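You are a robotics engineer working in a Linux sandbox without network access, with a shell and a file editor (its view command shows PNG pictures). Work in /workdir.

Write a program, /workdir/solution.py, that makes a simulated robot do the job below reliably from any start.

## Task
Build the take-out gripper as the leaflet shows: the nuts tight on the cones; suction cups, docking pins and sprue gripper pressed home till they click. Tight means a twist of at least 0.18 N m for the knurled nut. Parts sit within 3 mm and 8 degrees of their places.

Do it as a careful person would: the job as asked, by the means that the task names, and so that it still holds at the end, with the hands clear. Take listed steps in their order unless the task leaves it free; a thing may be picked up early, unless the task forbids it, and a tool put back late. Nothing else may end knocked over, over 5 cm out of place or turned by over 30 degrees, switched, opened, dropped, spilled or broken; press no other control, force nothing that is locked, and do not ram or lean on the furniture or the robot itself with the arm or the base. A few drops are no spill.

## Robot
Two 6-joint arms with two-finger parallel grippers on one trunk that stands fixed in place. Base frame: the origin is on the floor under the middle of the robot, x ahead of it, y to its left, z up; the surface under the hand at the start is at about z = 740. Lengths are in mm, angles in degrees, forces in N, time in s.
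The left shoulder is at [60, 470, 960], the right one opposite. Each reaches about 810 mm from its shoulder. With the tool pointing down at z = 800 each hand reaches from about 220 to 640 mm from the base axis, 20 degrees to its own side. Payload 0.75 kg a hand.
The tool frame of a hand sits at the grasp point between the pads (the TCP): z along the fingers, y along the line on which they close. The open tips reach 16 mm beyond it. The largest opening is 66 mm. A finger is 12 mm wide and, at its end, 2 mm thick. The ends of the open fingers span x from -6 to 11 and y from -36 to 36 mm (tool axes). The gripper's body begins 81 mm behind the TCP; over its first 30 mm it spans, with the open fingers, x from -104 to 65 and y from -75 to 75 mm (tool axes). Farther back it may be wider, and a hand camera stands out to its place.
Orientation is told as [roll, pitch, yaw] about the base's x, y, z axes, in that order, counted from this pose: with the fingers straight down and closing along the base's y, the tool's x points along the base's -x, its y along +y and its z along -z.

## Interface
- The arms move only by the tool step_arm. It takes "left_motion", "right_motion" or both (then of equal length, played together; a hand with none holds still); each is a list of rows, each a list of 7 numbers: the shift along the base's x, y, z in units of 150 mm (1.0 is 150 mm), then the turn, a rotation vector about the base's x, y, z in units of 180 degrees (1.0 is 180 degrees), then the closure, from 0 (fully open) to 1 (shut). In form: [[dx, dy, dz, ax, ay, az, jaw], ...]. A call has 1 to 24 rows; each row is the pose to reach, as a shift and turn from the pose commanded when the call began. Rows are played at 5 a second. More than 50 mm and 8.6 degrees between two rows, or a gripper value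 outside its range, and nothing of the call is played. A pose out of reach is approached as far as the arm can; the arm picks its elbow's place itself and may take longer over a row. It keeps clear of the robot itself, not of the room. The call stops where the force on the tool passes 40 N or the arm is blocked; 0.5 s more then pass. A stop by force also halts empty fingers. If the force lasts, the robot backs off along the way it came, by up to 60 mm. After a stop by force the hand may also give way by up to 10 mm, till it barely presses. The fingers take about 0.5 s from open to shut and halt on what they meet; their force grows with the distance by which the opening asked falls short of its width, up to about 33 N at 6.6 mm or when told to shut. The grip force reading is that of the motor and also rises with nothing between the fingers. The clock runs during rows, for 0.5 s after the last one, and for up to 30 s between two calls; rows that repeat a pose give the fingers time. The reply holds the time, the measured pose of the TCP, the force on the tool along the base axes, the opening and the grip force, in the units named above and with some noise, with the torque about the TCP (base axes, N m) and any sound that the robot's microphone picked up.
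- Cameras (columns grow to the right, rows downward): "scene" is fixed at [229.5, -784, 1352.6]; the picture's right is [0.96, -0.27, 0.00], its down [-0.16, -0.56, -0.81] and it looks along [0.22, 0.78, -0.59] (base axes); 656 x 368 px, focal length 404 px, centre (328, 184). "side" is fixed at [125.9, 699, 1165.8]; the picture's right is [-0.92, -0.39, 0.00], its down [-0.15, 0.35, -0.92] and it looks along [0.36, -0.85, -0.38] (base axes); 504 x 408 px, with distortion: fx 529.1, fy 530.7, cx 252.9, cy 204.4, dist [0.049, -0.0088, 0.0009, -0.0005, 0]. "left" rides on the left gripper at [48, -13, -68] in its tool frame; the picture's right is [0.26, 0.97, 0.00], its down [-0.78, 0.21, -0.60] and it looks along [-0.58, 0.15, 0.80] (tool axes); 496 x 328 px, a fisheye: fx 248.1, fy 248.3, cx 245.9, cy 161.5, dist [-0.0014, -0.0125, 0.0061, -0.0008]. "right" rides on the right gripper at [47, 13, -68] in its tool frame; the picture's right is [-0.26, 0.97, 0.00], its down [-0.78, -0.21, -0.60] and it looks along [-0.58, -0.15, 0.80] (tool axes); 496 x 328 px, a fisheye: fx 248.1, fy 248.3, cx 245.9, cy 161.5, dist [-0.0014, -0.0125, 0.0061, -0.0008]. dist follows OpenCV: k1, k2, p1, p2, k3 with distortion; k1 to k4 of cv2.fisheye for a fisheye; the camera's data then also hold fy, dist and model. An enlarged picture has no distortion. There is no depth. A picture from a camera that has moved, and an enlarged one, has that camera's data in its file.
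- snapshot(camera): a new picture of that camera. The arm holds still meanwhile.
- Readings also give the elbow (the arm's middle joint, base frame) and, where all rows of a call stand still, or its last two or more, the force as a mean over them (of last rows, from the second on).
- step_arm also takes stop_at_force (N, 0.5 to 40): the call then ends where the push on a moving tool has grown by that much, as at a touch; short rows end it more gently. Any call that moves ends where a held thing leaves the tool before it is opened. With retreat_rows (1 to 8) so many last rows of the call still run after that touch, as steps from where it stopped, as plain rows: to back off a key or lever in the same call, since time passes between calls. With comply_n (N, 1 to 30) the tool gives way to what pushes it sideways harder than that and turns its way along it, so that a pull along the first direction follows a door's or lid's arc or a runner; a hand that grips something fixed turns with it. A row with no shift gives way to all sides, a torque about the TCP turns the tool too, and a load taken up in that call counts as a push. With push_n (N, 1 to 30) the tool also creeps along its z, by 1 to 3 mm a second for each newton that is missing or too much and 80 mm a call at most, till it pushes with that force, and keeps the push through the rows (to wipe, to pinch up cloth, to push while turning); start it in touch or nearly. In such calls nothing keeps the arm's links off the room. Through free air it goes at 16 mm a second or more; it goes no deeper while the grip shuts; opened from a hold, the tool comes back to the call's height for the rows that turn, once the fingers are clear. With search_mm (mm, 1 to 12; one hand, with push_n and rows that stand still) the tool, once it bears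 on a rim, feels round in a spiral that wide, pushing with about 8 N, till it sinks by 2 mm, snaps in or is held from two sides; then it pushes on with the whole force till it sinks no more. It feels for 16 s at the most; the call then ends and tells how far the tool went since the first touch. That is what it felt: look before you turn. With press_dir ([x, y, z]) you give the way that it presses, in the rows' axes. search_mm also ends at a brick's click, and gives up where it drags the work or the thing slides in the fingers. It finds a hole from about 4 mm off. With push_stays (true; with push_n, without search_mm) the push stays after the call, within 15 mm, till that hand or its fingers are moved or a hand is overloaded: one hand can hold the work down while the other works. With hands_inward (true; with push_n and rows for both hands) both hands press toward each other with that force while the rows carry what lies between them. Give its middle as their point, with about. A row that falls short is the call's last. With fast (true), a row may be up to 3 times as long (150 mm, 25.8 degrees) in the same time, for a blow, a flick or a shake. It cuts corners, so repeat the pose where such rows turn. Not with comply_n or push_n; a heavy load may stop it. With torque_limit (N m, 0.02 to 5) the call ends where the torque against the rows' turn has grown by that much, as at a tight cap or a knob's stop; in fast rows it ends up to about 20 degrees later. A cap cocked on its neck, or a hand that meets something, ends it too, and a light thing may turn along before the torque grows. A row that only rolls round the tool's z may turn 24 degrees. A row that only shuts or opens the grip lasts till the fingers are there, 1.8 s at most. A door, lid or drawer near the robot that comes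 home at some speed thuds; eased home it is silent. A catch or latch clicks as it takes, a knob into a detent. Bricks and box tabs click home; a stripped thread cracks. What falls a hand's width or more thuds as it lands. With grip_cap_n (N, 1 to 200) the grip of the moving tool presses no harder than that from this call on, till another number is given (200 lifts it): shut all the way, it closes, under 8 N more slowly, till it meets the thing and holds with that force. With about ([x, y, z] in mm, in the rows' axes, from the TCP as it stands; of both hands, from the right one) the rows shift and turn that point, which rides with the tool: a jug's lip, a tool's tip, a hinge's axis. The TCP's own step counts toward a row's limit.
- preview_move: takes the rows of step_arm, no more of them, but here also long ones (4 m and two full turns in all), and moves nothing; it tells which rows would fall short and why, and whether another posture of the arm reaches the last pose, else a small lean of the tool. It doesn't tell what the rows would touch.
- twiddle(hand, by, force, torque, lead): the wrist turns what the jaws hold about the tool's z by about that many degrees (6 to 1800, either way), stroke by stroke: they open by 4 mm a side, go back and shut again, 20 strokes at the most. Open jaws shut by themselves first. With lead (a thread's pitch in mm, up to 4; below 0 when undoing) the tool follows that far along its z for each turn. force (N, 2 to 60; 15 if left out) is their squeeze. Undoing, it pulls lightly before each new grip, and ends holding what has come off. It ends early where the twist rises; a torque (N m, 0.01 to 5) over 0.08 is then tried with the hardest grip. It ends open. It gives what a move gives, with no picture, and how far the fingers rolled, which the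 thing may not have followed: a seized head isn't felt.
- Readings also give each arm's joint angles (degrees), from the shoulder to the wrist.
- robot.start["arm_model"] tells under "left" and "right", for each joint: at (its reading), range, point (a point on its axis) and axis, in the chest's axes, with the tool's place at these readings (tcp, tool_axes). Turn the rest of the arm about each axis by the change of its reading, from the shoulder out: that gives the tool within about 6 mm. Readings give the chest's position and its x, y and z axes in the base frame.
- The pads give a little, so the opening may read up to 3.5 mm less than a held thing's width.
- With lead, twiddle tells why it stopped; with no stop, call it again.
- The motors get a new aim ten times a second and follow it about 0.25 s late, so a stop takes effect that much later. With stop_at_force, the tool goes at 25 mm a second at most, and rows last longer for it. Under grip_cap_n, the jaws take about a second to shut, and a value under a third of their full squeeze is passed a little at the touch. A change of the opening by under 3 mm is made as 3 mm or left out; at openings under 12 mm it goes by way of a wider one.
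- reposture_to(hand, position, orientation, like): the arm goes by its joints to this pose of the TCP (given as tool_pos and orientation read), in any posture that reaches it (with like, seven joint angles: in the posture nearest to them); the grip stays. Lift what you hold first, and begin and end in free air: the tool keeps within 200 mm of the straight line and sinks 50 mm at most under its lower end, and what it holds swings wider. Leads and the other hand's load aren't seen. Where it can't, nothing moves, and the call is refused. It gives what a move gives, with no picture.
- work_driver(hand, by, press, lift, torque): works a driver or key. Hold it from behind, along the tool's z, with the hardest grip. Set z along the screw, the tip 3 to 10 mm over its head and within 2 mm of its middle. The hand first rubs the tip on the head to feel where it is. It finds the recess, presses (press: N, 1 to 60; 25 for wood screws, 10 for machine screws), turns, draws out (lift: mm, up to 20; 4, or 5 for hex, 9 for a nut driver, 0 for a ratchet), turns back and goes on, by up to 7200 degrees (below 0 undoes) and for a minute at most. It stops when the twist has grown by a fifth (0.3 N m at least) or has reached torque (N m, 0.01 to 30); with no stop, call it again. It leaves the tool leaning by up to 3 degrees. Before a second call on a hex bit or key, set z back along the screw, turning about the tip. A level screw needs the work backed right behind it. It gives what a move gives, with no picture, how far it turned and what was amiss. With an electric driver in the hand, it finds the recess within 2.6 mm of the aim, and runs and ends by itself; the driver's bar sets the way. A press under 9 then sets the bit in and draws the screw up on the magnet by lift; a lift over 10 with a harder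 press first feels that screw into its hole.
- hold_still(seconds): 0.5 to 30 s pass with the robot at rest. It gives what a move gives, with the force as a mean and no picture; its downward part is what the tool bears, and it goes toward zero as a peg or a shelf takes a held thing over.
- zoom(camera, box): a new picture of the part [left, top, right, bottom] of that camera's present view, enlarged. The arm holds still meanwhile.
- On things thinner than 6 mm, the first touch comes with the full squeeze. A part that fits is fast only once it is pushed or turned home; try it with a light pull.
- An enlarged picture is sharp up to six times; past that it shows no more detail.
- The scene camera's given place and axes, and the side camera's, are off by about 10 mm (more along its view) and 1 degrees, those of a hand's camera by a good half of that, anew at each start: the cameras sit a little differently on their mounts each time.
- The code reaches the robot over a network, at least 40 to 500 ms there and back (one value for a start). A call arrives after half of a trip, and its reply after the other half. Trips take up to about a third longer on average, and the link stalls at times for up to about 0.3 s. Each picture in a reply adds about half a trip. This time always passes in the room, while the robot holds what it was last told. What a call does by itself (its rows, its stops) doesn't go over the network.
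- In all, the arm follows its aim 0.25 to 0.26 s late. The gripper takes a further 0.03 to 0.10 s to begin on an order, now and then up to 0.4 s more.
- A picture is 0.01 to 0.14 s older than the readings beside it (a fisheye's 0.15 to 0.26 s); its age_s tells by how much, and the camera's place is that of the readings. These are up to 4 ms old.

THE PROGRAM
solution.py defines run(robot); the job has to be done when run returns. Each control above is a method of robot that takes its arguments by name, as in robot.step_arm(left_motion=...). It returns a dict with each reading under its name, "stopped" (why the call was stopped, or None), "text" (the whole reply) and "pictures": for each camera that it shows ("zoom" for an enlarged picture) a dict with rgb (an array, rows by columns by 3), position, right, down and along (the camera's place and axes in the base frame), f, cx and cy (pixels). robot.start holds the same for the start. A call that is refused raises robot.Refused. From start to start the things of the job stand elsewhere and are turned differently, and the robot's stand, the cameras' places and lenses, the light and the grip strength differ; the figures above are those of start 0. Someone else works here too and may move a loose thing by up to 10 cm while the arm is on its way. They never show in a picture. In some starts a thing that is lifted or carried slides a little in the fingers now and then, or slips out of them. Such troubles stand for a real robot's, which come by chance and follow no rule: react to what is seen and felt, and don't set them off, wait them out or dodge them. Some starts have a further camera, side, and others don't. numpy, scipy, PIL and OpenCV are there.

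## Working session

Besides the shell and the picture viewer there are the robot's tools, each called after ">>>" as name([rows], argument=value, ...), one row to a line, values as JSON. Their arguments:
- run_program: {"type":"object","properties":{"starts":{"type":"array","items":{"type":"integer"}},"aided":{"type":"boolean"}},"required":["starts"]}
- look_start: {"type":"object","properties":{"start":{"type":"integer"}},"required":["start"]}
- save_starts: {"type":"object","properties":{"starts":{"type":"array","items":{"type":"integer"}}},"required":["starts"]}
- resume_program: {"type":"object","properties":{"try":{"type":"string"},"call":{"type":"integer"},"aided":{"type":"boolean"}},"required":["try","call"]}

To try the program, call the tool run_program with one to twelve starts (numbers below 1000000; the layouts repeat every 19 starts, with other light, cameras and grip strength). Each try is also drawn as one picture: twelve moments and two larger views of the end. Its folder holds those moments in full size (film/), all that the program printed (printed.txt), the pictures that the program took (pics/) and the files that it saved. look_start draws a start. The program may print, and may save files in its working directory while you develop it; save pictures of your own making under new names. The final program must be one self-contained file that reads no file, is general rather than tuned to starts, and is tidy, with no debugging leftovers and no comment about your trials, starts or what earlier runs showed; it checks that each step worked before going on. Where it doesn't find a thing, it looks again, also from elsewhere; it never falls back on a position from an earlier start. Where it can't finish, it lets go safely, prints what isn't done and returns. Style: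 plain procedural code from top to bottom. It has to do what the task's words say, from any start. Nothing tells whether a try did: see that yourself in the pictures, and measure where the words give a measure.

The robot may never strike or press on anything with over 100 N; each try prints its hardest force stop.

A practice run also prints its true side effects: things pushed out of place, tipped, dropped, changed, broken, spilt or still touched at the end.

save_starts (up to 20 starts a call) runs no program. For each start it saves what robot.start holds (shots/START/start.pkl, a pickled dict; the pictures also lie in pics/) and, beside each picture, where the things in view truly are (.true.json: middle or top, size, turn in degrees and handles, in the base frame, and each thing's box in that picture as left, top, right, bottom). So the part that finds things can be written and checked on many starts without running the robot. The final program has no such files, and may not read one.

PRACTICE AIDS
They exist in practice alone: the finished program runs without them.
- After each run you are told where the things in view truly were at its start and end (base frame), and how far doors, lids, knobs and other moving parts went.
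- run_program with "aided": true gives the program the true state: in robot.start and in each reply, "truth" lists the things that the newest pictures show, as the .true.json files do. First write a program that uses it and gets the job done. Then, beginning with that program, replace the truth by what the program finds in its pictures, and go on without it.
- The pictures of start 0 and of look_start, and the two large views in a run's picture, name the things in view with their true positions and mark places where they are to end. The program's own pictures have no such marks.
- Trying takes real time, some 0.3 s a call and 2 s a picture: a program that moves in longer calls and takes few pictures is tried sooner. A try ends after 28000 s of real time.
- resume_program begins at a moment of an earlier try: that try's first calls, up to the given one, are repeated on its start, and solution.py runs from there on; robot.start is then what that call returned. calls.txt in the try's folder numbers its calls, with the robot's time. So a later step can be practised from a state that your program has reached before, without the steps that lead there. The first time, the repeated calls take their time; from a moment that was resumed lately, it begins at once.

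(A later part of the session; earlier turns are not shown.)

```bash
cd /workdir; cat src/b.py src/b2.py
```

```text
# ---------------------------------------------------------------- pictures

WIDE = (70.0, 0.0, 420.0, 250.0)

# The base plate, measured from the middle of its top face.
TABLE_Z, PLATE_Z = 740.0, 790.0
PLATE_HALF = np.array([67.5, 120.0])
STUDS = [np.array([x, y, 0.0]) for x in (42.0, -42.0) for y in (43.5, -43.5)]
STUD_HEIGHT, TIP_FOOT, TIP_RADIUS = 56.25, 42.0, 3.45
HOLES, HOLE_RADIUS = [np.array([0.0, y, 0.0]) for y in (-100.0, 0.0, 100.0)], 5.25
PLATE_SPREAD = np.array([100.0, 100.0, 2.0, rad(4)])


def picture_axes(picture):
    U, _, V = np.linalg.svd(np.column_stack([picture["right"], picture["down"], picture["along"]]))
    return U @ V


def ramp(x, low, high):
    return np.clip((x - low) / (high - low), 0, 1).astype(np.float32)


def table_colour(rgb):
    x = rgb[::4, ::4].reshape(-1, 3) + 1.0
    u, v = np.log(x[:, 0] / x[:, 1]), np.log(x[:, 1] / x[:, 2])
    brown = (u > 0.12) & (u < 0.55) & (v > 0.12) & (v < 0.55) & (x[:, 0] > 50)
    return np.median(x[brown], 0) if brown.sum() > 150 else np.array([160.0, 120.0, 88.0])


def make_view(hand, picture):
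    """A picture with its camera's pose and, for each material, how much every pixel looks like it."""
    arm = W.arm[hand]
    R = picture_axes(picture) @ arm.mount_R.T
    q = inverse(hand, picture["position"] - R @ arm.mount_p, R)
    rgb = picture["rgb"].astype(np.float32)
    table = table_colour(rgb)
    soft = cv2.GaussianBlur(rgb, (0, 0), 0.8) + 6
    u = np.log(soft[..., 0] / soft[..., 1]) - np.log(table[0] / table[1])
    v = np.log(soft[..., 1] / soft[..., 2]) - np.log(table[1] / table[2])
    light = soft.mean(2) / table.mean()
    looks = {"plate": ramp(u + v, 0, -0.55) * ramp(light, 0.35, 0.75) * ramp(u + v, -1.15, -0.9),
             "gold": ramp(v, -0.15, 0.45) * ramp(u, 0.35, 0.15) * ramp(u, -0.4, -0.25),
             "white": ramp(u + v, -0.05, -0.4) * ramp(light, 0.4, 0.75) * ramp(u + v, -1.0, -0.75),
             "red": ramp(u, 0.1, 0.6) * ramp(v, 0.35, 0.15),
             "blue": ramp(u, -0.3, -0.75) * ramp(v, -0.35, -0.6),
             "green": ramp(u, -0.3, -0.75) * ramp(v, -0.25, -0.05),
             "table": ramp(np.hypot(u, v), 0.3, 0.18),
             "any": np.full(u.shape, 0.6, np.float32)}
    black = (light < 0.45) & (np.abs(u + 0.22) < 0.25) & (np.abs(v + 0.25) < 0.25)
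    fingers = cv2.morphologyEx(black.astype(np.uint8), cv2.MORPH_OPEN, np.ones((13, 13)))
    p, R = true_camera(hand, q)
    return SimpleNamespace(hand=hand, q=q, p=p, R=R, f=picture["f"], rgb=rgb, looks=looks, light=light, hidden=None,
                           centre=np.array([picture["cx"], picture["cy"]]) - 0.5, picture=picture,
                           free=cv2.dilate(fingers, np.ones((7, 7))) == 0)


def look(hand):
    return make_view(hand, call("zoom", camera=hand, box=list(WIDE))["pictures"]["zoom"])


def project(view, X):
    d = (X - view.p) @ view.R
    return d[..., :2] / np.maximum(d[..., 2:], 1.0) * view.f + view.centre, d[..., 2]


def in_picture(view, uv, depth, border=3):
    height, width = view.light.shape
    return (depth > 20) & (uv > border).all(-1) & (uv < [width - 1 - border, height - 1 - border]).all(-1)


def sample(image, uv):
    uv = uv.astype(np.float32)
    return cv2.remap(image, uv[..., 0], uv[..., 1], cv2.INTER_LINEAR, borderMode=cv2.BORDER_REPLICATE)


def step_down(F):
    return (F[:, 2:-14] + F[:, 4:-12] + F[:, 6:-10] - F[:, 10:-6] - F[:, 12:-4] - F[:, 14:-2]) / 3


def find_edges(view, uv, normal, material, reach, fringe):
    """How far along its normal the edge of the material lies from each point, and how clear it is.

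    A shiny part mirrors its surroundings in a fringe of so many pixels; there any sharp edge counts.
    """
    t = np.arange(-reach - 4 - fringe, reach + 4.01, 0.5)
    points = uv[:, None] + normal[:, None] * t[None, :, None]
    F = np.zeros(points.shape[:2], np.float32)
    for name in set(material):
        F[material == name] = sample(view.looks[name], points[material == name])
    drop, t = step_down(F), t[8:-8]
    if fringe:
        colour = np.log(sample(view.rgb, points) + 12)
        sharp = np.linalg.norm(colour[:, 5:-11] + colour[:, 7:-9] - colour[:, 9:-7] - colour[:, 11:-5], axis=2)
        behind = np.max([np.roll(F, k, 1) for k in range(2 * fringe + 1)], 0)[:, 6:-10]
        drop = 0.4 * np.maximum(drop, 0) + 0.6 * np.tanh(sharp / 0.5) * behind * (1 - 0.6 * F[:, 14:-2])
        drop, t = drop[:, 2 * fringe:], t[2 * fringe:]
    best = np.argmax(drop * (1 - 0.4 * (t / reach) ** 2), 1)
    near = np.arange(-3, 3.01, 0.5)
    C = sample(view.rgb, uv[:, None] + normal[:, None] * (t[best][:, None] + near)[..., None])
    contrast = unit(C[:, :3].mean(1) - C[:, -3:].mean(1))
    weight = np.maximum(-np.einsum("ntc,nc->nt", np.diff(C, axis=1), contrast), 0) ** 2 + 1e-6
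    return t[best] + (weight * (near[1:] - 0.25)).sum(1) / weight.sum(1), drop[np.arange(len(uv)), best]


def measure_edges(view, X, tangent, outward, material, reach, fringe=0):
    """Compare the edges of a model with the picture; the Jacobian is that of a shift of each point."""
    uv, depth = project(view, X)
    seen = in_picture(view, uv, depth)
    seen[seen] = view.free[uv[seen, 1].astype(int), uv[seen, 0].astype(int)]
    if seen.sum() < 8:
        return None
    X, uv, depth = X[seen], uv[seen], depth[seen]
    normal = unit(project(view, X + 0.1 * tangent[seen])[0] - uv)[:, ::-1] * [1, -1]
    normal *= np.sign(((project(view, X + 0.1 * outward[seen])[0] - uv) * normal).sum(1))[:, None]
    offset, strength = find_edges(view, uv, normal, material[seen], reach, fringe)
    J = np.column_stack([normal, -((uv - view.centre) * normal).sum(1) / view.f]) * (view.f / depth)[:, None]
    return SimpleNamespace(X=X, uv=uv, offset=offset, strength=strength, J=J @ view.R.T)


def robust_step(edges, J, reach, prior, so_far):
    """One step of a fit to edges, of which some may be false."""
    step, spread = np.zeros(J.shape[1]), max(0.6, reach / 4)
    for k in range(8):
        miss = (edges.offset - J @ step) / (spread * (3 if k < 2 else 1))
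        weight = ramp(edges.strength, 0.08, 0.28) / (1 + miss ** 2) ** 2 / spread ** 2
        edges.information = J.T @ (J * weight[:, None])
        step = np.linalg.solve(edges.information + prior, J.T @ (weight * edges.offset) - prior @ so_far)
    edges.good = (np.abs(edges.offset - J @ step) < 1.2) & (edges.strength > 0.15)
    return step


def circle(centre, radius, n, R=np.eye(3)):
    a = np.arange(n) * 2 * np.pi / n
    outward = np.outer(np.cos(a), R[:, 0]) + np.outer(np.sin(a), R[:, 1])
    return centre + radius * outward, np.cross(R[:, 2], outward), outward


def frustum_outline(eye, foot, R, z0, r0, z1, r1, n=24):
    """Points, tangents and outward directions along the outline of a frustum."""
    axis, slope, pieces = R[:, 2], (r0 - r1) / (z1 - z0), []
    for z, r, sign in ((z0, r0, -1), (z1, r1, 1)):
        X, tangent, outward = circle(foot + z * axis, r, n, R)
        face_seen = (eye - X) @ axis * sign > 0
        rim = face_seen != (((eye - X) * (outward + slope * axis)).sum(1) > 0)
        pieces.append((X[rim], tangent[rim], np.where(face_seen[rim, None], outward[rim], sign * axis)))
    e = (eye - foot - z0 * axis) @ R
    cosine = (r0 - slope * e[2]) / max(np.hypot(e[0], e[1]), 1e-6)
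    if abs(cosine) < 0.97:
        m = max(1, int((z1 - z0) / 1.5))
        for sign in (1, -1):
            a = np.arctan2(e[1], e[0]) + sign * np.arccos(cosine)
            outward = R @ [np.cos(a), np.sin(a), 0]
            low, high = foot + z0 * axis + r0 * outward, foot + z1 * axis + r1 * outward
            pieces.append((low + np.outer((np.arange(m) + 0.5) / m, high - low),
                           np.tile(unit(high - low), (m, 1)), np.tile(outward, (m, 1))))
    return [np.vstack(x) for x in zip(*pieces)]


# ---------------------------------------------------------------- the plate, and the arms' errors

def on_plate(point):
    return W.plate[:3] + about_z(W.plate[3]) @ point


def plate_edges(eye):
    """The plate's rim, its holes and the brass tips of its studs."""
    R, pieces = about_z(W.plate[3]), []
    corners = [on_plate(np.r_[PLATE_HALF * s, 0]) for s in ((1, 1), (-1, 1), (-1, -1), (1, -1))]
    for a, b in zip(corners, corners[1:] + corners[:1]):
        m, along = int(norm(b - a) / 4), unit(b - a)
        pieces.append((a + np.outer((np.arange(m) + 0.5) / m, b - a), np.tile(along, (m, 1)),
                       np.tile(np.cross(along, UP), (m, 1)), ["plate"] * m))
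    for hole in HOLES:
        X, tangent, outward = circle(on_plate(hole), HOLE_RADIUS, 16)
        pieces.append((X, tangent, -outward, ["plate"] * 16))
    for stud in STUDS:
        foot, top = on_plate(stud), STUD_HEIGHT - 2
        X, tangent, outward = frustum_outline(eye, foot, R, TIP_FOOT + 1, TIP_RADIUS, top, TIP_RADIUS)
        keep = np.abs(tangent[:, 2]) > 0.5
        pieces.append((X[keep], tangent[keep], outward[keep], ["gold"] * keep.sum()))
        X, tangent, outward = frustum_outline(eye, foot, R, top, TIP_RADIUS, STUD_HEIGHT, TIP_RADIUS - 1.2, 16)
        keep = ((eye - X) * (X - foot))[:, :2].sum(1) < 0
        pieces.append((X[keep], tangent[keep], outward[keep], ["gold"] * keep.sum()))
    return [np.concatenate(x) for x in zip(*pieces)]


def fit_camera(view, reaches, shift, swing):
    """The view with its camera moved so that the plate falls on its picture."""
    fitted, x = SimpleNamespace(**vars(view)), np.zeros(6)
    prior = np.diag([shift ** -2] * 3 + [swing ** -2] * 3)
    for reach in reaches:
        edges = measure_edges(fitted, *plate_edges(fitted.p), reach)
        if edges is None:
            return None
        x += robust_step(edges, -np.column_stack([edges.J, np.cross(edges.X - fitted.p, edges.J)]), reach, prior, x)
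        fitted.p, fitted.R = view.p + x[:3], turn(x[3:]) @ view.R
    fitted.edges = edges
    return fitted


def search_plate(view, span):
    """Look for the plate's shape in a top view of the picture, then fit the camera to it."""
    def grid(half_x, half_y):
        return np.meshgrid(np.arange(-half_x, half_x + 1, 2.5), np.arange(-half_y, half_y + 1, 2.5), indexing="ij")

    gx, gy = grid(100 + span, 150 + span)
    uv, depth = project(view, W.plate[:3] + np.stack([gx, gy, 0 * gx], -1))
    top = sample((view.looks["plate"] * 2 - 1) * view.free, uv) * in_picture(view, uv, depth)
    tx, ty = grid(100, 150)
    guesses = []
    for yaw in rad([-8, -4, 0, 4, 8]):
        for scale in (0.9, 1.0, 1.1):
            local = np.stack([tx, ty, 0 * tx], -1) @ about_z(yaw + W.plate[3]) / scale
            outside = (np.abs(local[..., :2]) - PLATE_HALF).max(-1)
            shape = np.select([outside < -18, outside < 0, outside < 18], [0.3, 1.0, -1.0]) / scale ** 2
            score = cv2.matchTemplate(top.astype(np.float32), shape.astype(np.float32), cv2.TM_CCORR)
            i, j = np.unravel_index(score.argmax(), score.shape)
            guesses.append((score[i, j], i * 2.5 - span, j * 2.5 - span, yaw, scale))
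    fits = []
    for _, dx, dy, yaw, scale in sorted(guesses, reverse=True)[:4]:
        moved = SimpleNamespace(**vars(view))
        moved.p = W.plate[:3] + about_z(-yaw) @ (view.p - W.plate[:3] - [dx, dy, 0]) / scale
        moved.R = about_z(-yaw) @ view.R
        fits.append(fit_camera(moved, (20, 14, 9, 6, 4, 3, 2), 30.0, rad(6)))
    return max(filter(None, fits), key=lambda fit: fit.edges.good.sum(), default=None)


def fit_models():
    """Fit both arms' error models and the plate's place to all sightings of the plate."""
    n = len(ARM_SPREAD)
    spread = np.r_[ARM_SPREAD, ARM_SPREAD, PLATE_SPREAD]
    for sweep in range(4):
        x = np.r_[W.arm["left"].model, W.arm["right"].model, W.plate]
        H = np.diag(spread ** -2)
        g = H @ (np.r_[np.zeros(2 * n), W.plate[:2], PLATE_Z, 0] - x)
        for seen in W.sightings:
            p, R = true_camera(seen.hand, seen.q)
            _, tool, axes, points = chain(seen.hand, seen.q + joint_errors(seen.hand, seen.q))
            joints = np.vstack([np.cross(axes, p - points).T, axes.T])
            zero, first = np.zeros((3, 3)), HANDS.index(seen.hand) * n
            J = np.zeros((6, 2 * n + 4))
            J[:, first:first + n] = np.hstack([joints, joints[:, 1:3] * weight_torques(seen.q),
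                                               np.block([[tool, zero, np.eye(3)], [zero, tool, zero]])])
            J[:3, -4:-1] = -np.eye(3)
            J[:, -1] = -np.r_[np.cross(UP, p - W.plate[:3]), UP]
            seen.miss = np.r_[on_plate(seen.p) - p, turn_vector(about_z(W.plate[3]) @ seen.R @ R.T)]
            weight = seen.weight / (1 + seen.miss @ seen.weight @ seen.miss / 25) ** (0.5 if sweep else 0)
            H, g = H + J.T @ weight @ J, g + J.T @ weight @ seen.miss
        x += np.linalg.solve(H, g)
        W.arm["left"].model, W.arm["right"].model, W.plate = x[:n], x[n:2 * n], x[2 * n:]
    W.covariance = np.linalg.inv(H)


def sight_plate(view, span=0):
    """Use the plate in a picture to improve the error model; gives the camera as fitted, or None."""
    clear = without(view, parts_off_their_feet(view))
    fitted = search_plate(clear, span) if span else fit_camera(clear, (7, 5, 3, 2), 4.0, rad(1.5))
    if fitted is None or fitted.edges.good.sum() < max(60, 0.4 * len(fitted.edges.good)):
        log('   no plate', fitted and (fitted.edges.good.sum(), len(fitted.edges.good)))  #D
        return None
    own = np.linalg.inv(fitted.edges.information + 1e-6 * np.eye(6)) * 4
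    back = about_z(-W.plate[3])
    seen = SimpleNamespace(hand=view.hand, q=view.q, p=back @ (fitted.p - W.plate[:3]), R=back @ fitted.R,
                           weight=np.linalg.inv(own + np.diag([0.3 ** 2] * 3 + [rad(0.08) ** 2] * 3)))
    W.sightings.append(seen)
    fit_models()
    view.p, view.R = true_camera(view.hand, view.q)
    log('   plate', fitted.edges.good.sum(), len(fitted.edges.good), seen.miss[:3], np.degrees(seen.miss[3:]))  #D
    return seen

# ---------------------------------------------------------------- the parts in pictures

# Outlines as (height, radius) from the foot up.
SHAPES = {"cone": [(0, 17.95), (12, 17.95), (22, 13.05)],
          "nut": [(0, 13), (14, 13)],
          "cup": [(0, 8.9), (13, 8.9), (13.01, 12.9), (17.5, 7.4), (26, 14.2)],
          "sprue": [(12, 10.92), (58, 10.92)],
          "pin": [(13, 7.96), (73, 7.96), (83, 3.96)]}
MATERIAL = {"cone": "white", "nut": "red", "cup": "blue", "sprue": "green", "pin": "gold"}
MARK_HEIGHT = {"cup": 18.7, "sprue": 75.0}
INNER_RIMS = {"cone": (5.45, 13.0)}
TABLE_AROUND = {"cone": 0.7, "nut": 0.7, "cup": 0.55, "sprue": 0.5, "pin": 0.0}
JAW_CENTRES, JAW_HALF = np.array([[0, 5.5, 69.0], [0, -5.5, 69.0]]), np.array([3.8, 2.2, 11.0])
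REST_TILTS = {"cone": (90, 116, 180), "nut": (90,), "cup": (73, 84, 180), "sprue": (90,), "pin": (90,)}
RODS = ("sprue", "pin")
LEVEL = np.eye(3)
FIXED = 1e-4
RACK_FLOOR = 745.0
TABLE_FRONT = 205.0       # from the middle of the plate to the table's edge


def middle_of(kind):
< truncated lines 294-345 >
...     return np.hstack([J @ frame, np.cross(X - fit.foot - fit.R @ middle, J) @ frame])

    for reach in np.geomspace(max(reach * scale, 4), 2.5, 6):
        X, tangent, outward, material = part_outline(kind, np.linalg.solve(squeeze, view.p - fit.foot), 0 * UP, fit.R)
        edges = measure_edges(view, fit.foot + X @ squeeze, tangent @ squeeze, outward, material, reach, int(3 * scale) + 1)
        if edges is None:
            return None
        prior = np.diag(np.asarray(spread, float) ** -2)
        pull = prior @ x
        if mark is not None:
            point = fit.foot + MARK_HEIGHT[kind] * fit.R[:, 2]
            uv = project(view, point)[0]
            J = by_pose(point, (project(view, point + 0.1 * LEVEL)[0] - uv).T / 0.1)
            prior, pull = prior + 4 * J.T @ J, pull - 4 * J.T @ (mark - uv)
        x += robust_step(edges, by_pose(edges.X, edges.J), reach, prior, np.linalg.solve(prior, pull))
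        fit.R = turn(frame @ x[3:]) @ R
        fit.foot = foot + R @ middle + frame @ x[:3] - fit.R @ middle
    fit.edges, fit.share, fit.scale = edges, edges.good.sum() / len(X), scale
    return fit


def find_dot(view, near):
    """The pixel of the dark dot in the bowl of a cup that is near a point, or None."""
    scale = view.f / norm(near - view.p)
    light = cv2.GaussianBlur(np.log(view.light), (0, 0), 0.5 * scale)
    blue = cv2.morphologyEx((view.looks["blue"] > 0.4).astype(np.uint8), cv2.MORPH_CLOSE, np.ones((int(4 * scale),) * 2))
    pixels = np.stack(np.indices(light.shape)[::-1], -1)
    possible = np.linalg.norm(pixels - project(view, near)[0], axis=-1) < 12 * scale
    possible &= cv2.distanceTransform(blue, cv2.DIST_L2, 3) > 3.5 * scale
    ring = np.min([np.roll(light, np.round(shift[:2]).astype(int), (0, 1)) for shift in circle(0 * UP, 2.4 * scale, 10)[0]], 0)
    darker = (ring - light) * possible
    if darker.max() < 0.2:
        return None
    core = (darker > darker.max() / 2) & (np.linalg.norm(pixels - pixels.reshape(-1, 2)[darker.argmax()], axis=-1) < 2 * scale)
    return np.average(pixels[core], 0, darker[core])


def paint_hull(view, mask, points):
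    uv, depth = project(view, points)
    if depth.min() > 5:
        cv2.fillConvexPoly(mask, cv2.convexHull((uv * 8).round().clip(-1e5, 1e5).astype(np.int32)), 1, shift=3)


def silhouette(view, kind, foot, R):
    mask = np.zeros(view.light.shape, np.uint8)
    rings = [circle(foot + z * R[:, 2], r, 16, R)[0] for z, r in SHAPES[kind]]
    for a, b in zip(rings, rings[1:]):
        paint_hull(view, mask, np.vstack([a, b]))
    return mask


def without(view, mask):
    return SimpleNamespace(**dict(vars(view), free=view.free & ~mask))


def parts_off_their_feet(view, but=None):
    """The pixels of all parts except those that stand on the table or in the rack."""
    mask = np.zeros(view.light.shape, np.uint8)
    for part in W.parts:
        if part is not but and (not is_loose(part) or has_fallen(part) or part.foot[2] > RACK_FLOOR + 5):
            mask |= silhouette(view, part.kind, part.foot, part.R)
    return cv2.dilate(mask, np.ones((7, 7))) > 0


def behind_plate(view):
    """The pixels in which the plate hides the table."""
    if view.hidden is None:
        mask = np.zeros(view.light.shape, np.uint8)
        for x in np.linspace(-1, 1, 5)[:-1]:
            for y in np.linspace(-1, 1, 7)[:-1]:
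                paint_hull(view, mask, np.array([on_plate(np.r_[(PLATE_HALF + 1.5) * (x + dx, y + dy), z])
                                                 for dx in (0, 1 / 2) for dy in (0, 1 / 3) for z in (0, -13)]))
        for stud in STUDS:
            paint_hull(view, mask, np.vstack([circle(on_plate(stud + z * UP), 6.5, 8)[0] for z in (0, STUD_HEIGHT)]))
        view.hidden = mask > 0
    return view.hidden


def likeness(view, kind, foot, R):
    """The share of a part that could be seen, how much of that has its colour, and the same for a rim round it."""
    mask = silhouette(view, kind, foot, R)
    width = 2 * int(2.5 * view.f / norm(foot - view.p)) + 5
    rim = (cv2.dilate(mask, np.ones((width, width))) > cv2.dilate(mask, np.ones((3, 3)))) & view.free
    inside = (mask > 0) & view.free
    uv, depth = project(view, part_points(kind, foot, R))
    if inside.sum() < 15 or rim.sum() < 15:
        return SimpleNamespace(seen=0.0, inside=0.0, rim=0.0, table=0.0, bare=0.0)
    colour, table = view.looks[MATERIAL[kind]], view.looks["table"]
    return SimpleNamespace(seen=inside.sum() / mask.sum() * in_picture(view, uv, depth).mean(),
                           inside=colour[inside].mean(), rim=colour[rim].mean(),
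                           table=table[rim].mean(), bare=table[inside].mean())


def open_view(view, kind, floor, but=None):
    """The view without the pixels in which a loose part of this kind can't be made out on this floor."""
    mask = parts_off_their_feet(view, but)
    return without(view, mask if kind == "sprue" or floor > RACK_FLOOR + 5 else mask | behind_plate(view))


def on_ray(view, ray, height):
    return view.p + ray * (height - view.p[2]) / ray[2]


def blobs(view, kind, floor):
    """The lines of sight to the patches of a kind's colour that are of a fitting size for a part on this floor."""
    mask = ((view.looks[MATERIAL[kind]] > 0.5) & view.free).astype(np.uint8)
    count, _, stats, centres = cv2.connectedComponentsWithStats(cv2.morphologyEx(mask, cv2.MORPH_OPEN, np.ones((3, 3))))
    for area, centre in zip(stats[1:, cv2.CC_STAT_AREA], centres[1:]):
        ray = view.R @ np.r_[(centre - view.centre) / view.f, 1.0]
        if ray[2] < -0.4 * norm(ray):
            point = on_ray(view, ray, floor + middle_of(kind)[2])
            size = area * ((point - view.p) @ view.R[:, 2] / view.f) ** 2 / norm(ray)
            if 100 < size < 2600 and 180 < point[0] < 800 and abs(point[1]) < 620:
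                yield ray


def fit_resting(view, kind, foot, R, reach):
    """The fit of a part that rests near this pose, if there is one."""
    best, start, spin = None, foot + R @ middle_of(kind), rad(12) if abs(R[2, 2]) < 0.9 else FIXED
    for _ in range(3):
        fit = fit_part(view, kind, foot, R, LEVEL, [reach, reach, 0.3, FIXED, FIXED, spin], reach)
        if fit is None or norm(middle_point(fit) - start) > 12 + 2 * reach:
            break
        fit.foot[2] = foot[2]
        fit.like = likeness(view, kind, fit.foot, fit.R)
        fit.quality = fit.share * fit.like.inside * min(fit.scale, 2.0)
        best = fit if best is None or fit.quality > best.quality else best
        if norm(fit.foot - foot) < reach / 3:
            break
        foot, R = fit.foot, fit.R
    if best and best.share > 0.3 and best.like.seen > 0.45 and best.like.inside > 0.5 and best.like.rim < 0.3:
        return right_way_round(view, best) if kind in RODS and has_fallen(best) else best
    return None


def right_way_round(view, fit):
    """The body of a lying rod looks alike both ways; its ends are told apart by how far they stick out."""
    colour, length = np.log(view.rgb + 15), BULK[fit.kind][1]
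    heights = (np.array([-9, 2, length - 8, length + 2])[:, None] + np.arange(7)).reshape(-1, 1, 1)

    def rate(pose):
        foot, axis = pose[0], pose[1][:, 2]
        across = np.arange(-11, 12)[:, None] * unit(np.cross(axis, foot - view.p))
        uv, depth = project(view, foot + heights * axis + across)
        sharp = np.linalg.norm(np.diff(sample(colour, uv), axis=1), axis=2).max(1)
        seen = (in_picture(view, uv, depth) & (sample(view.free.astype(np.float32), uv) > 0.9)).all(1)
        return (np.tanh(sharp / 0.3) - 0.55) * seen @ np.repeat([-1, 1, 1, -1], 7)

    turned = fit.foot + 2 * fit.R @ middle_of(fit.kind), about_z(np.pi) @ fit.R
    W.dbg = rate((fit.foot, fit.R)), rate(turned)  #D
    fit.foot, fit.R = max((fit.foot, fit.R), turned, key=rate)
    return fit


def part_on_ray(view, kind, ray, floor, may_have_fallen):
    """The fit of a part that is seen along a line of sight, if there is one."""
    def foot_for(R, floor):
        middle = R @ middle_of(kind)
        return on_ray(view, ray, floor + foot_over_floor(kind, R) + middle[2]) - middle

    def promise(R):
        like = likeness(view, kind, foot_for(R, floor), R)
        return like.inside - like.rim

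    in_rack = kind == "pin" and floor == TABLE_Z
    best = fit_resting(view, kind, foot_for(LEVEL, RACK_FLOOR if in_rack else floor), LEVEL, 12)
    if may_have_fallen and (best is None or best.share < 0.75):
        bar = max(best.share + 0.1 if best else 0, 0.5)
        for R in sorted(rest_axes(REST_TILTS[kind]), key=promise)[-7:]:
            fit = fit_resting(view, kind, foot_for(R, floor), R, 6)
            if fit and fit.share > bar:
                best, bar = fit, fit.share
    return best


def is_loose(part):
    return part.place is None and not any(W.arm[hand].held is part for hand in HANDS)


def loose_parts(kind):
    return [part for part in W.parts if part.kind == kind and is_loose(part)]


def forget(part):
    W.parts[:] = [other for other in W.parts if other is not part]
    W.last_seen[part.kind] = np.r_[part.foot[:2], TABLE_Z]


def missing(kind):
    """How many parts of a kind are not accounted for."""
    return sum(place.kind == kind for place in W.places) - sum(part.kind == kind for part in W.parts)


def notice(view):
    """Bring the list of loose parts up to date with a picture."""
    for kind in SHAPES:
        for part in loose_parts(kind):
            like = likeness(open_view(view, kind, floor_of(part), part), kind, part.foot, part.R)
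            if like.seen > 0.7 and like.inside < 0.1 and like.bare > 0.75:
                forget(part)
        astray = kind in W.last_seen and missing(kind) > 0
        for floor in [TABLE_Z] * bool(loose_parts(kind) or missing(kind) > 0) + [W.plate[2]] * astray:
            clear = open_view(view, kind, floor)
            for fit in filter(None, (part_on_ray(clear, kind, ray, floor, astray) for ray in blobs(clear, kind, floor))):
                middle = middle_point(fit)
                if floor == TABLE_Z:
                    believable = fit.like.table >= TABLE_AROUND[kind] and leaflet_distance(fit.foot) >= 5
                    believable &= middle[0] > W.plate[0] - TABLE_FRONT
                else:
                    believable = plate_distance(np.r_[middle[:2], floor]) < 1 and missing(kind) > 0 and fit.share > 0.5
                if believable:
                    enter_part(fit)


def enter_part(fit):
    near = 35 if fit.kind in RODS else 25
    known = [part for part in loose_parts(fit.kind) if norm((middle_point(part) - middle_point(fit))[:2]) < near]
    if not known and (missing(fit.kind) > 0 or fit.share > 0.55):
        log('   new', fit.kind, middle_point(fit), fit.R[:, 2], round(fit.share, 2), truth(fit))  #D
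        W.parts.append(SimpleNamespace(kind=fit.kind, foot=fit.foot, R=fit.R, place=None, quality=fit.quality,
                                       setbacks=0, tight=False))
    elif known and fit.quality > min(known[0].quality, 0.7) and not has_fallen(fit) and abs(known[0].foot[2] - fit.foot[2]) < 1:
        known[0].foot, known[0].quality = fit.foot, fit.quality


def jaw_edges(eye):
    """Points on those edges of the sprue gripper's jaws that can be seen from a point, and their directions."""
    points, tangents = [], []
    for centre in JAW_CENTRES:
        for axis, count in enumerate((6, 4, 10)):
            for signs in ((1, 1), (1, -1), (-1, 1), (-1, -1)):
                corner = np.insert(signs, axis, 0)
                if corner[2] >= 0 and ((eye - centre) * corner > JAW_HALF * np.abs(corner)).any():
                    points.append(centre + JAW_HALF * (corner + np.outer(np.linspace(-0.8, 0.8, count), LEVEL[axis])))
                    tangents += [LEVEL[axis]] * count
    points = np.vstack(points)
    rays = points[:, None] + unit(eye - points)[:, None] * np.arange(1, 30, 1.5)[:, None]
    seen = np.min([box_distance(rays, centre, LEVEL, JAW_HALF).min(1) for centre in JAW_CENTRES], 0) > -0.2
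    return points[seen], np.array(tangents)[seen]


def jaw_turn(view, foot, R, slack=2.5):
    """By how much the sprue gripper is turned from these axes, and the pixel between its jaws if they are plain to see."""
    colour = cv2.GaussianBlur(np.log(view.rgb + 15), (0, 0), 0.8)
    scale = view.f / norm(foot + BULK["sprue"][1] * R[:, 2] - view.p)

    def rate(angle, middle, half, pitch):
        line, axes = np.arange(-half, half + pitch / 2, pitch), R @ about_z(angle)
        shifts = middle + np.stack(np.meshgrid(line, line), -1).reshape(-1, 2)
        points, tangents = jaw_edges((view.p - foot) @ axes)
        uv, depth = project(view, foot + points @ axes.T)
        along = project(view, foot + (points + tangents) @ axes.T)[0] - uv
        length = np.linalg.norm(along, axis=1) * np.where(tangents[:, 2], 2.0, 1.2) * in_picture(view, uv, depth)
        normal, uv = unit(along)[:, ::-1] * [1, -1], uv + shifts[:, None]
        step = np.linalg.norm(sample(colour, uv + normal) - sample(colour, uv - normal), axis=-1)
        scores = np.tanh(step / 0.6) @ length / np.sqrt(150 * scale * length.sum() + 1)
        return scores.max(), angle, tuple(shifts[scores.argmax()])

    coarse = sorted((rate(angle, 0, round(slack * scale), 1.0) for angle in rad(np.arange(-90, 90, 4))), reverse=True)
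    score, angle, shift = max(rate(angle + more, shift, 1.5, 0.5)
                              for _, angle, shift in coarse[:3] for more in rad(np.arange(-3, 3.1, 0.5)))
    plain = score > max(entry[0] for entry in coarse if abs(wrap(entry[1] - angle, np.pi)) > rad(14)) + 0.055
    return angle, project(view, foot + MARK_HEIGHT["sprue"] * R[:, 2])[0] + shift if plain else None


def find_leaflet(views):
    """Place the leaflet's front edge on the border of the bare table behind the plate."""
    def ground(xs, ys):
        gx, gy = np.meshgrid(np.arange(*xs, 3.0), np.arange(*ys, 3.0), indexing="ij")
        return np.stack([gx, gy, 0 * gx], -1)

    area = ground((40, 380), (-420, 420)) + [*W.plate[:2], TABLE_Z]
    bare = np.full(area.shape[:2], -2.0, np.float32)
    for view in views:
        uv, depth = project(view, area)
        seen = in_picture(view, uv, depth) & (sample((view.free & ~behind_plate(view)).astype(np.float32), uv) > 0.9)
        bare[seen] = np.maximum(bare, 2 * sample(cv2.blur(view.looks["table"], (5, 5)), uv) - 1)[seen]
    bare[bare < -1] = 0
    patch, guesses = ground((-75, 120), (-270, 270)), []
    for yaw in rad(np.arange(-14, 14.1, 1)):
        x, y, _ = np.moveaxis(patch @ about_z(yaw), -1, 0)
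        outside = np.maximum(-x, np.abs(y) - LEAFLET_HALF_WIDTH)
        shape = np.sign(outside) * (np.abs(outside) < 24) * (x < 70)
        score = cv2.matchTemplate(bare, shape.astype(np.float32), cv2.TM_CCORR)
        i, j = np.unravel_index(score.argmax(), score.shape)
        guesses.append((score[i, j], *(area[i, j] - patch[0, 0])[:2], yaw))
    W.leaflet = np.array(max(guesses)[1:]) - [LEAFLET_LIP, 0, 0]
```

```bash
cd /workdir; sed -n 14,80p src/b2.py; cat src/c.py
```

```text
REST_TILTS = {"cone": (90, 116, 180), "nut": (90,), "cup": (73, 84, 180), "sprue": (90,), "pin": (90,)}
RODS = ("sprue", "pin")
LEVEL = np.eye(3)
FIXED = 1e-4
RACK_FLOOR = 745.0
TABLE_FRONT = 205.0       # from the middle of the plate to the table's edge


def middle_of(kind):
    return np.array([0, 0, (SHAPES[kind][0][0] + SHAPES[kind][-1][0]) / 2])


def middle_point(part):
    return part.foot + part.R @ middle_of(part.kind)


def has_fallen(part):
    return part.R[2, 2] < 0.9


def foot_over_floor(kind, R):
    """How high the foot of a part with these axes is over its lowest point."""
    return max(0.0, *(radius * np.hypot(R[0, 2], R[1, 2]) - z * R[2, 2] for z, radius in SHAPES[kind]))


def floor_of(part):
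    return part.foot[2] - foot_over_floor(part.kind, part.R)


def rest_axes(tilts):
    return [about_z(heading) @ about_y(rad(tilt)) for tilt in tilts for heading in rad(range(0, 360, 30 if tilt % 180 else 360))]


def part_outline(kind, eye, foot, R):
    shape = SHAPES[kind]
    pieces = [frustum_outline(eye, foot, R, *a, *b, 48) for a, b in zip(shape, shape[1:]) if b[0] - a[0] > 0.1]
    X, tangent, outward = [np.vstack(x) for x in zip(*pieces)]
    beside = (X + 0.4 * outward - foot) @ R
    ray = beside[:, None] + unit((X - eye) @ R)[:, None] * np.arange(-40, 40.1, 0.7)[None, :, None]
    radius = np.interp(ray[..., 2], *zip(*shape), left=0, right=0)
    clear = (np.hypot(ray[..., 0], ray[..., 1]) >= radius).all(1)
    pieces = [(X[clear], tangent[clear], outward[clear], [MATERIAL[kind]] * clear.sum())]
    top = foot + shape[-1][0] * R[:, 2]
    if norm(eye - top) < 130 and unit(eye - top) @ R[:, 2] > 0.3:
        pieces += [(*circle(top, radius, 24, R), ["any"] * 24) for radius in INNER_RIMS.get(kind, ())]
    return [np.concatenate(x) for x in zip(*pieces)]


def fit_part(view, kind, foot, R, frame, spread, reach, pinch=1.0, mark=None):
    """Fit a part's pose to its outline; spread tells how far it may shift and turn along the frame's axes.

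    A soft part is squeezed along the frame's y to the share of its width that pinch gives.
    A mark is the pixel at which a point of the part's axis was found.
    """
    squeeze = frame @ np.diag([1.0, pinch, 1.0]) @ frame.T
    x, middle = np.zeros(6), middle_of(kind)
    fit = SimpleNamespace(kind=kind, foot=foot, R=R)
    scale = view.f / norm(foot + R @ middle - view.p)

    def by_pose(X, J):
        return np.hstack([J @ frame, np.cross(X - fit.foot - fit.R @ middle, J) @ frame])

    for reach in np.geomspace(max(reach * scale, 4), 2.5, 6):
        X, tangent, outward, material = part_outline(kind, np.linalg.solve(squeeze, view.p - fit.foot), 0 * UP, fit.R)
        edges = measure_edges(view, fit.foot + X @ squeeze, tangent @ squeeze, outward, material, reach, int(3 * scale) + 1)
        if edges is None:
            return None
# ---------------------------------------------------------------- room for the hand

# Radius and height of the cylinder that encloses each kind of part.
BULK = {"cone": (17.9, 22.0), "nut": (13.3, 14.0), "cup": (14.3, 26.0), "sprue": (11.0, 81.0), "pin": (8.0, 83.0)}
RACK_OFFSET, RACK_HALF = np.array([-135.0, -140.0, -40.0]), np.array([22.0, 82.0, 10.0])
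LEAFLET_HALF_WIDTH, LEAFLET_DEPTH, LEAFLET_HEIGHT, LEAFLET_LEAN, LEAFLET_LIP = 210.0, 193.0, 265.0, rad(27), 7.0
DECK_CENTRE, DECK_HALF = np.array([-30.0, 0.0, 670.0]), np.array([212.0, 620.0, 205.0])
PARKING = {"left": np.array([300.0, 500.0, 960.0]), "right": np.array([300.0, -500.0, 960.0])}
FINGERTIP = np.array([2.6, 0.0, 16.0])


def box_points(low, high, pitch):
    axes = [np.linspace(a, b, int((b - a) / pitch) + 2) for a, b in zip(low, high)]
    points = np.stack(np.meshgrid(*axes), -1).reshape(-1, 3)
    return points[((points == low) | (points == high)).any(1)]


def finger_points():
    """Points on one finger, with y counted outward from its pad."""
    points = []
    for s in (0, 3, 7, 12, 17, 23, 30, 37, 45, 53, 61, 69, 78, 88):
        half = 5.5 + 0.326 * min(s, 69)
        for y in (0.08 * s, min(2 + 0.44 * s, 27)):
            points += [FINGERTIP + (x, y, -s) for x in np.linspace(-half, half, int(half / 4.5) + 2)]
    return np.array(points)


FINGER = finger_points()
FINGER_ENDS = 2 * int((FINGER[:, 2] > FINGERTIP[2] - 20).sum())
HAND_BODY = np.vstack([box_points((-20, -77, -112), (20, 77, -81), 16),
                       box_points((-40, -35, -200), (40, 35, -112), 25),
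                       [(x, y, z) for y in (-22, -11, 0, 11, 22) for x, z in
                        ((61, -71), (71, -81), (49, -78), (35, -83), (65, -110), (-102, -94), (-83, -104),
                         (-64, -112), (-111, -117), (-45, -112), (-100, -140))]])


def hand_points(opening):
    """Points on the hand, those on the ends of the fingers first."""
    finger = FINGER + [0, opening / 2, 0]
    return np.vstack([np.stack([finger, finger * [1, -1, 1]], 1).reshape(-1, 3), HAND_BODY])


def part_points(kind, foot, R):
    radius, height = BULK[kind]
    return np.vstack([circle(foot + z * R[:, 2], radius, 10, R)[0] for z in (0, height / 2, height)])


def top_of(part):
    return part_points(part.kind, part.foot, part.R)[:, 2].max()


def box_distance(points, centre, R, half):
    local = np.tensordot(R.T, points - centre, (1, -1))
    d = [np.abs(x) - size for x, size in zip(local, half)]
    return np.sqrt(sum(np.maximum(x, 0) ** 2 for x in d)) + np.minimum(np.max(d, 0), 0)


def plate_distance(points):
    return box_distance(points, on_plate(np.array([0, 0, -25.0])), about_z(W.plate[3]), np.r_[PLATE_HALF, 25.0])


def leaflet_distance(points):
    x, y, z = np.moveaxis((points - [*W.leaflet[:2], TABLE_Z]) @ about_z(W.leaflet[2]), -1, 0)
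    in_front = z * np.sin(LEAFLET_LEAN) - x * np.cos(LEAFLET_LEAN)
    return np.max([in_front, np.abs(y) - LEAFLET_HALF_WIDTH, x - LEAFLET_DEPTH, z - LEAFLET_HEIGHT], 0) - 3


def posts(skip=()):
    """Upright cylinders on the table and the plate: x, y, radius, top."""
    found = [(*on_plate(stud)[:2], 5.0, W.plate[2] + STUD_HEIGHT) for stud in STUDS]
    found += [(*shoulder[:2], 95.0, 1020.0) for shoulder in SHOULDER.values()]
    for part in W.parts:
        if not any(part is other for other in skip):
            radius, height = BULK[part.kind]
            if has_fallen(part):
                found += [(x, y, radius, z + radius) for x, y, z in part.foot + np.linspace(0, height, 7)[:, None] * part.R[:, 2]]
            else:
                found.append((*part.foot[:2], radius, part.foot[2] + height))
    return np.array(found)


def clearance(points, skip=(), ends=0):
    """The least distance from each set of points to anything; the first few may come close to what is below."""
    table = points[..., 2] - TABLE_Z
    plate = plate_distance(points)
    table[..., :ends] += 30
    plate[..., :ends] += 30 * (points[..., :ends, 2].min(-1, keepdims=True, initial=1e4) > W.plate[2] - 4)
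    d = np.min([table, plate, box_distance(points, on_plate(RACK_OFFSET), about_z(W.plate[3]), RACK_HALF),
                box_distance(points, DECK_CENTRE, LEVEL, DECK_HALF), leaflet_distance(points)], 0).min(-1)
    low, high = points.reshape(-1, 3).min(0), points.reshape(-1, 3).max(0)
    for x, y, radius, top in posts(skip):
        if low[2] - 30 < top and (np.abs((low + high)[:2] / 2 - (x, y)) < (high - low)[:2] / 2 + radius + 30).all():
            side, above = np.hypot(points[..., 0] - x, points[..., 1] - y) - radius, points[..., 2] - top
            gap = np.hypot(np.maximum(side, 0), np.maximum(above, 0)) + np.minimum(np.maximum(side, above), 0)
            d = np.minimum(d, gap.min(-1))
    return d


def placed(points, p, R):
    """Points of the tool in the base frame, for a pose or a stack of poses."""
    return p[..., None, :] + points @ np.swapaxes(R, -1, -2)


def moving_points(hand):
    """The hand as it is now, with what it holds."""
    arm = W.arm[hand]
    points = hand_points(arm.gap)
    if arm.held:
        points = np.vstack([points, part_points(arm.held.kind, arm.grip.foot, arm.grip.R)])
    return points


def within_reach(hand, p, R, margin=2.0):
    """The position drawn toward the shoulder as far as the arm needs."""
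    w = p - HAND_LENGTH * R[:, 2] - SHOULDER[hand] - W.arm[hand].model[14:17]
    room = np.sqrt(max((REACH - margin) ** 2 - w[2] ** 2, 1.0))
    return p - np.r_[unit(w[:2]), 0] * max(0.0, np.hypot(w[0], w[1]) - room)


def travel(hand, p, R, rest=1):
    """Go from one free pose to another, over whatever stands between, and slowly where there is little room."""
    arm = W.arm[hand]
    points, (p0, R0), best = moving_points(hand), true_pose(hand), None
    for height in (0, 860, 900, 940, 990, 1050):
        stops = [joints_for(hand, within_reach(hand, np.r_[a[:2], height], axes), axes)
                 for a, axes in ((p0, R0), (p, R)) if a[2] < height - 5]
        stops = [arm.q] + stops + [joints_for(hand, p, R)]
        path = np.vstack([arm.q] + [np.linspace(a, b, int(np.abs(b - a).max() / rad(2.5)) + 2)[1:]
                                    for a, b in zip(stops, stops[1:])])
        shapes = placed(points, *map(np.array, zip(*(true_pose(hand, q) for q in path))))
        gone = np.r_[0, np.cumsum(np.linalg.norm(np.diff(shapes[:, ::7], axis=0), axis=2).max(1))]
        room, from_ends = clearance(shapes, [arm.held]), np.array([gone, gone[-1] - gone])
        spare = (room - np.minimum((room[[0, -1], None] - 2 + 0.15 * from_ends).min(0), 25.0)).min()
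        if best is None or spare > best[0]:
            best = spare, path, gone, np.minimum(room - 3, 10 + 0.4 * from_ends.min(0))
        if spare >= 0:
            break
    spare, path, gone, pace = best
    if spare < -1: log('   TRAVEL spare', spare, room[[0, -1]])  #D
    pace = np.clip(pace, 7, 22 if arm.held else 44)
    rows = np.r_[0, np.cumsum(np.diff(gone) / np.minimum(pace[1:], pace[:-1]))]
    times = np.linspace(0, rows[-1], int(rows[-1]) + 2)[1:]
    drive(hand, np.column_stack([np.interp(times, rows, joint) for joint in path.T]), rest=rest)


def lifted(hand, p, R, height):
    return within_reach(hand, p + height * UP, R), R


def rise(hand, height):
    p, R = true_pose(hand)
    glide(hand, *lifted(hand, p, R, height), step=10, rest=2)


def change_opening(hand, opening):
    """Open or shut the empty fingers, higher up if they would meet something."""
    arm = W.arm[hand]
    if abs(arm.gap - opening) < 2:
        return order_opening(hand, opening)
    fingers = np.array([hand_points(gap)[:2 * len(FINGER)] for gap in np.linspace(arm.gap, opening, 5)])
    for _ in range(3):
        room = clearance(placed(fingers, *true_pose(hand)))
        if room.min() < min(room[0], 10) - 1:
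            rise(hand, 25)
    set_opening(hand, opening)


def parked(hand):
    return norm(true_pose(hand)[0] - PARKING[hand]) < 40


def park(hand):
    if not parked(hand):
        travel(hand, PARKING[hand], attitude(bearing(hand, PARKING[hand]), rad(10)), rest=0)


def use(hand):
    """Get the other arm out of the way."""
    park(HANDS[1 - HANDS.index(hand)])
```

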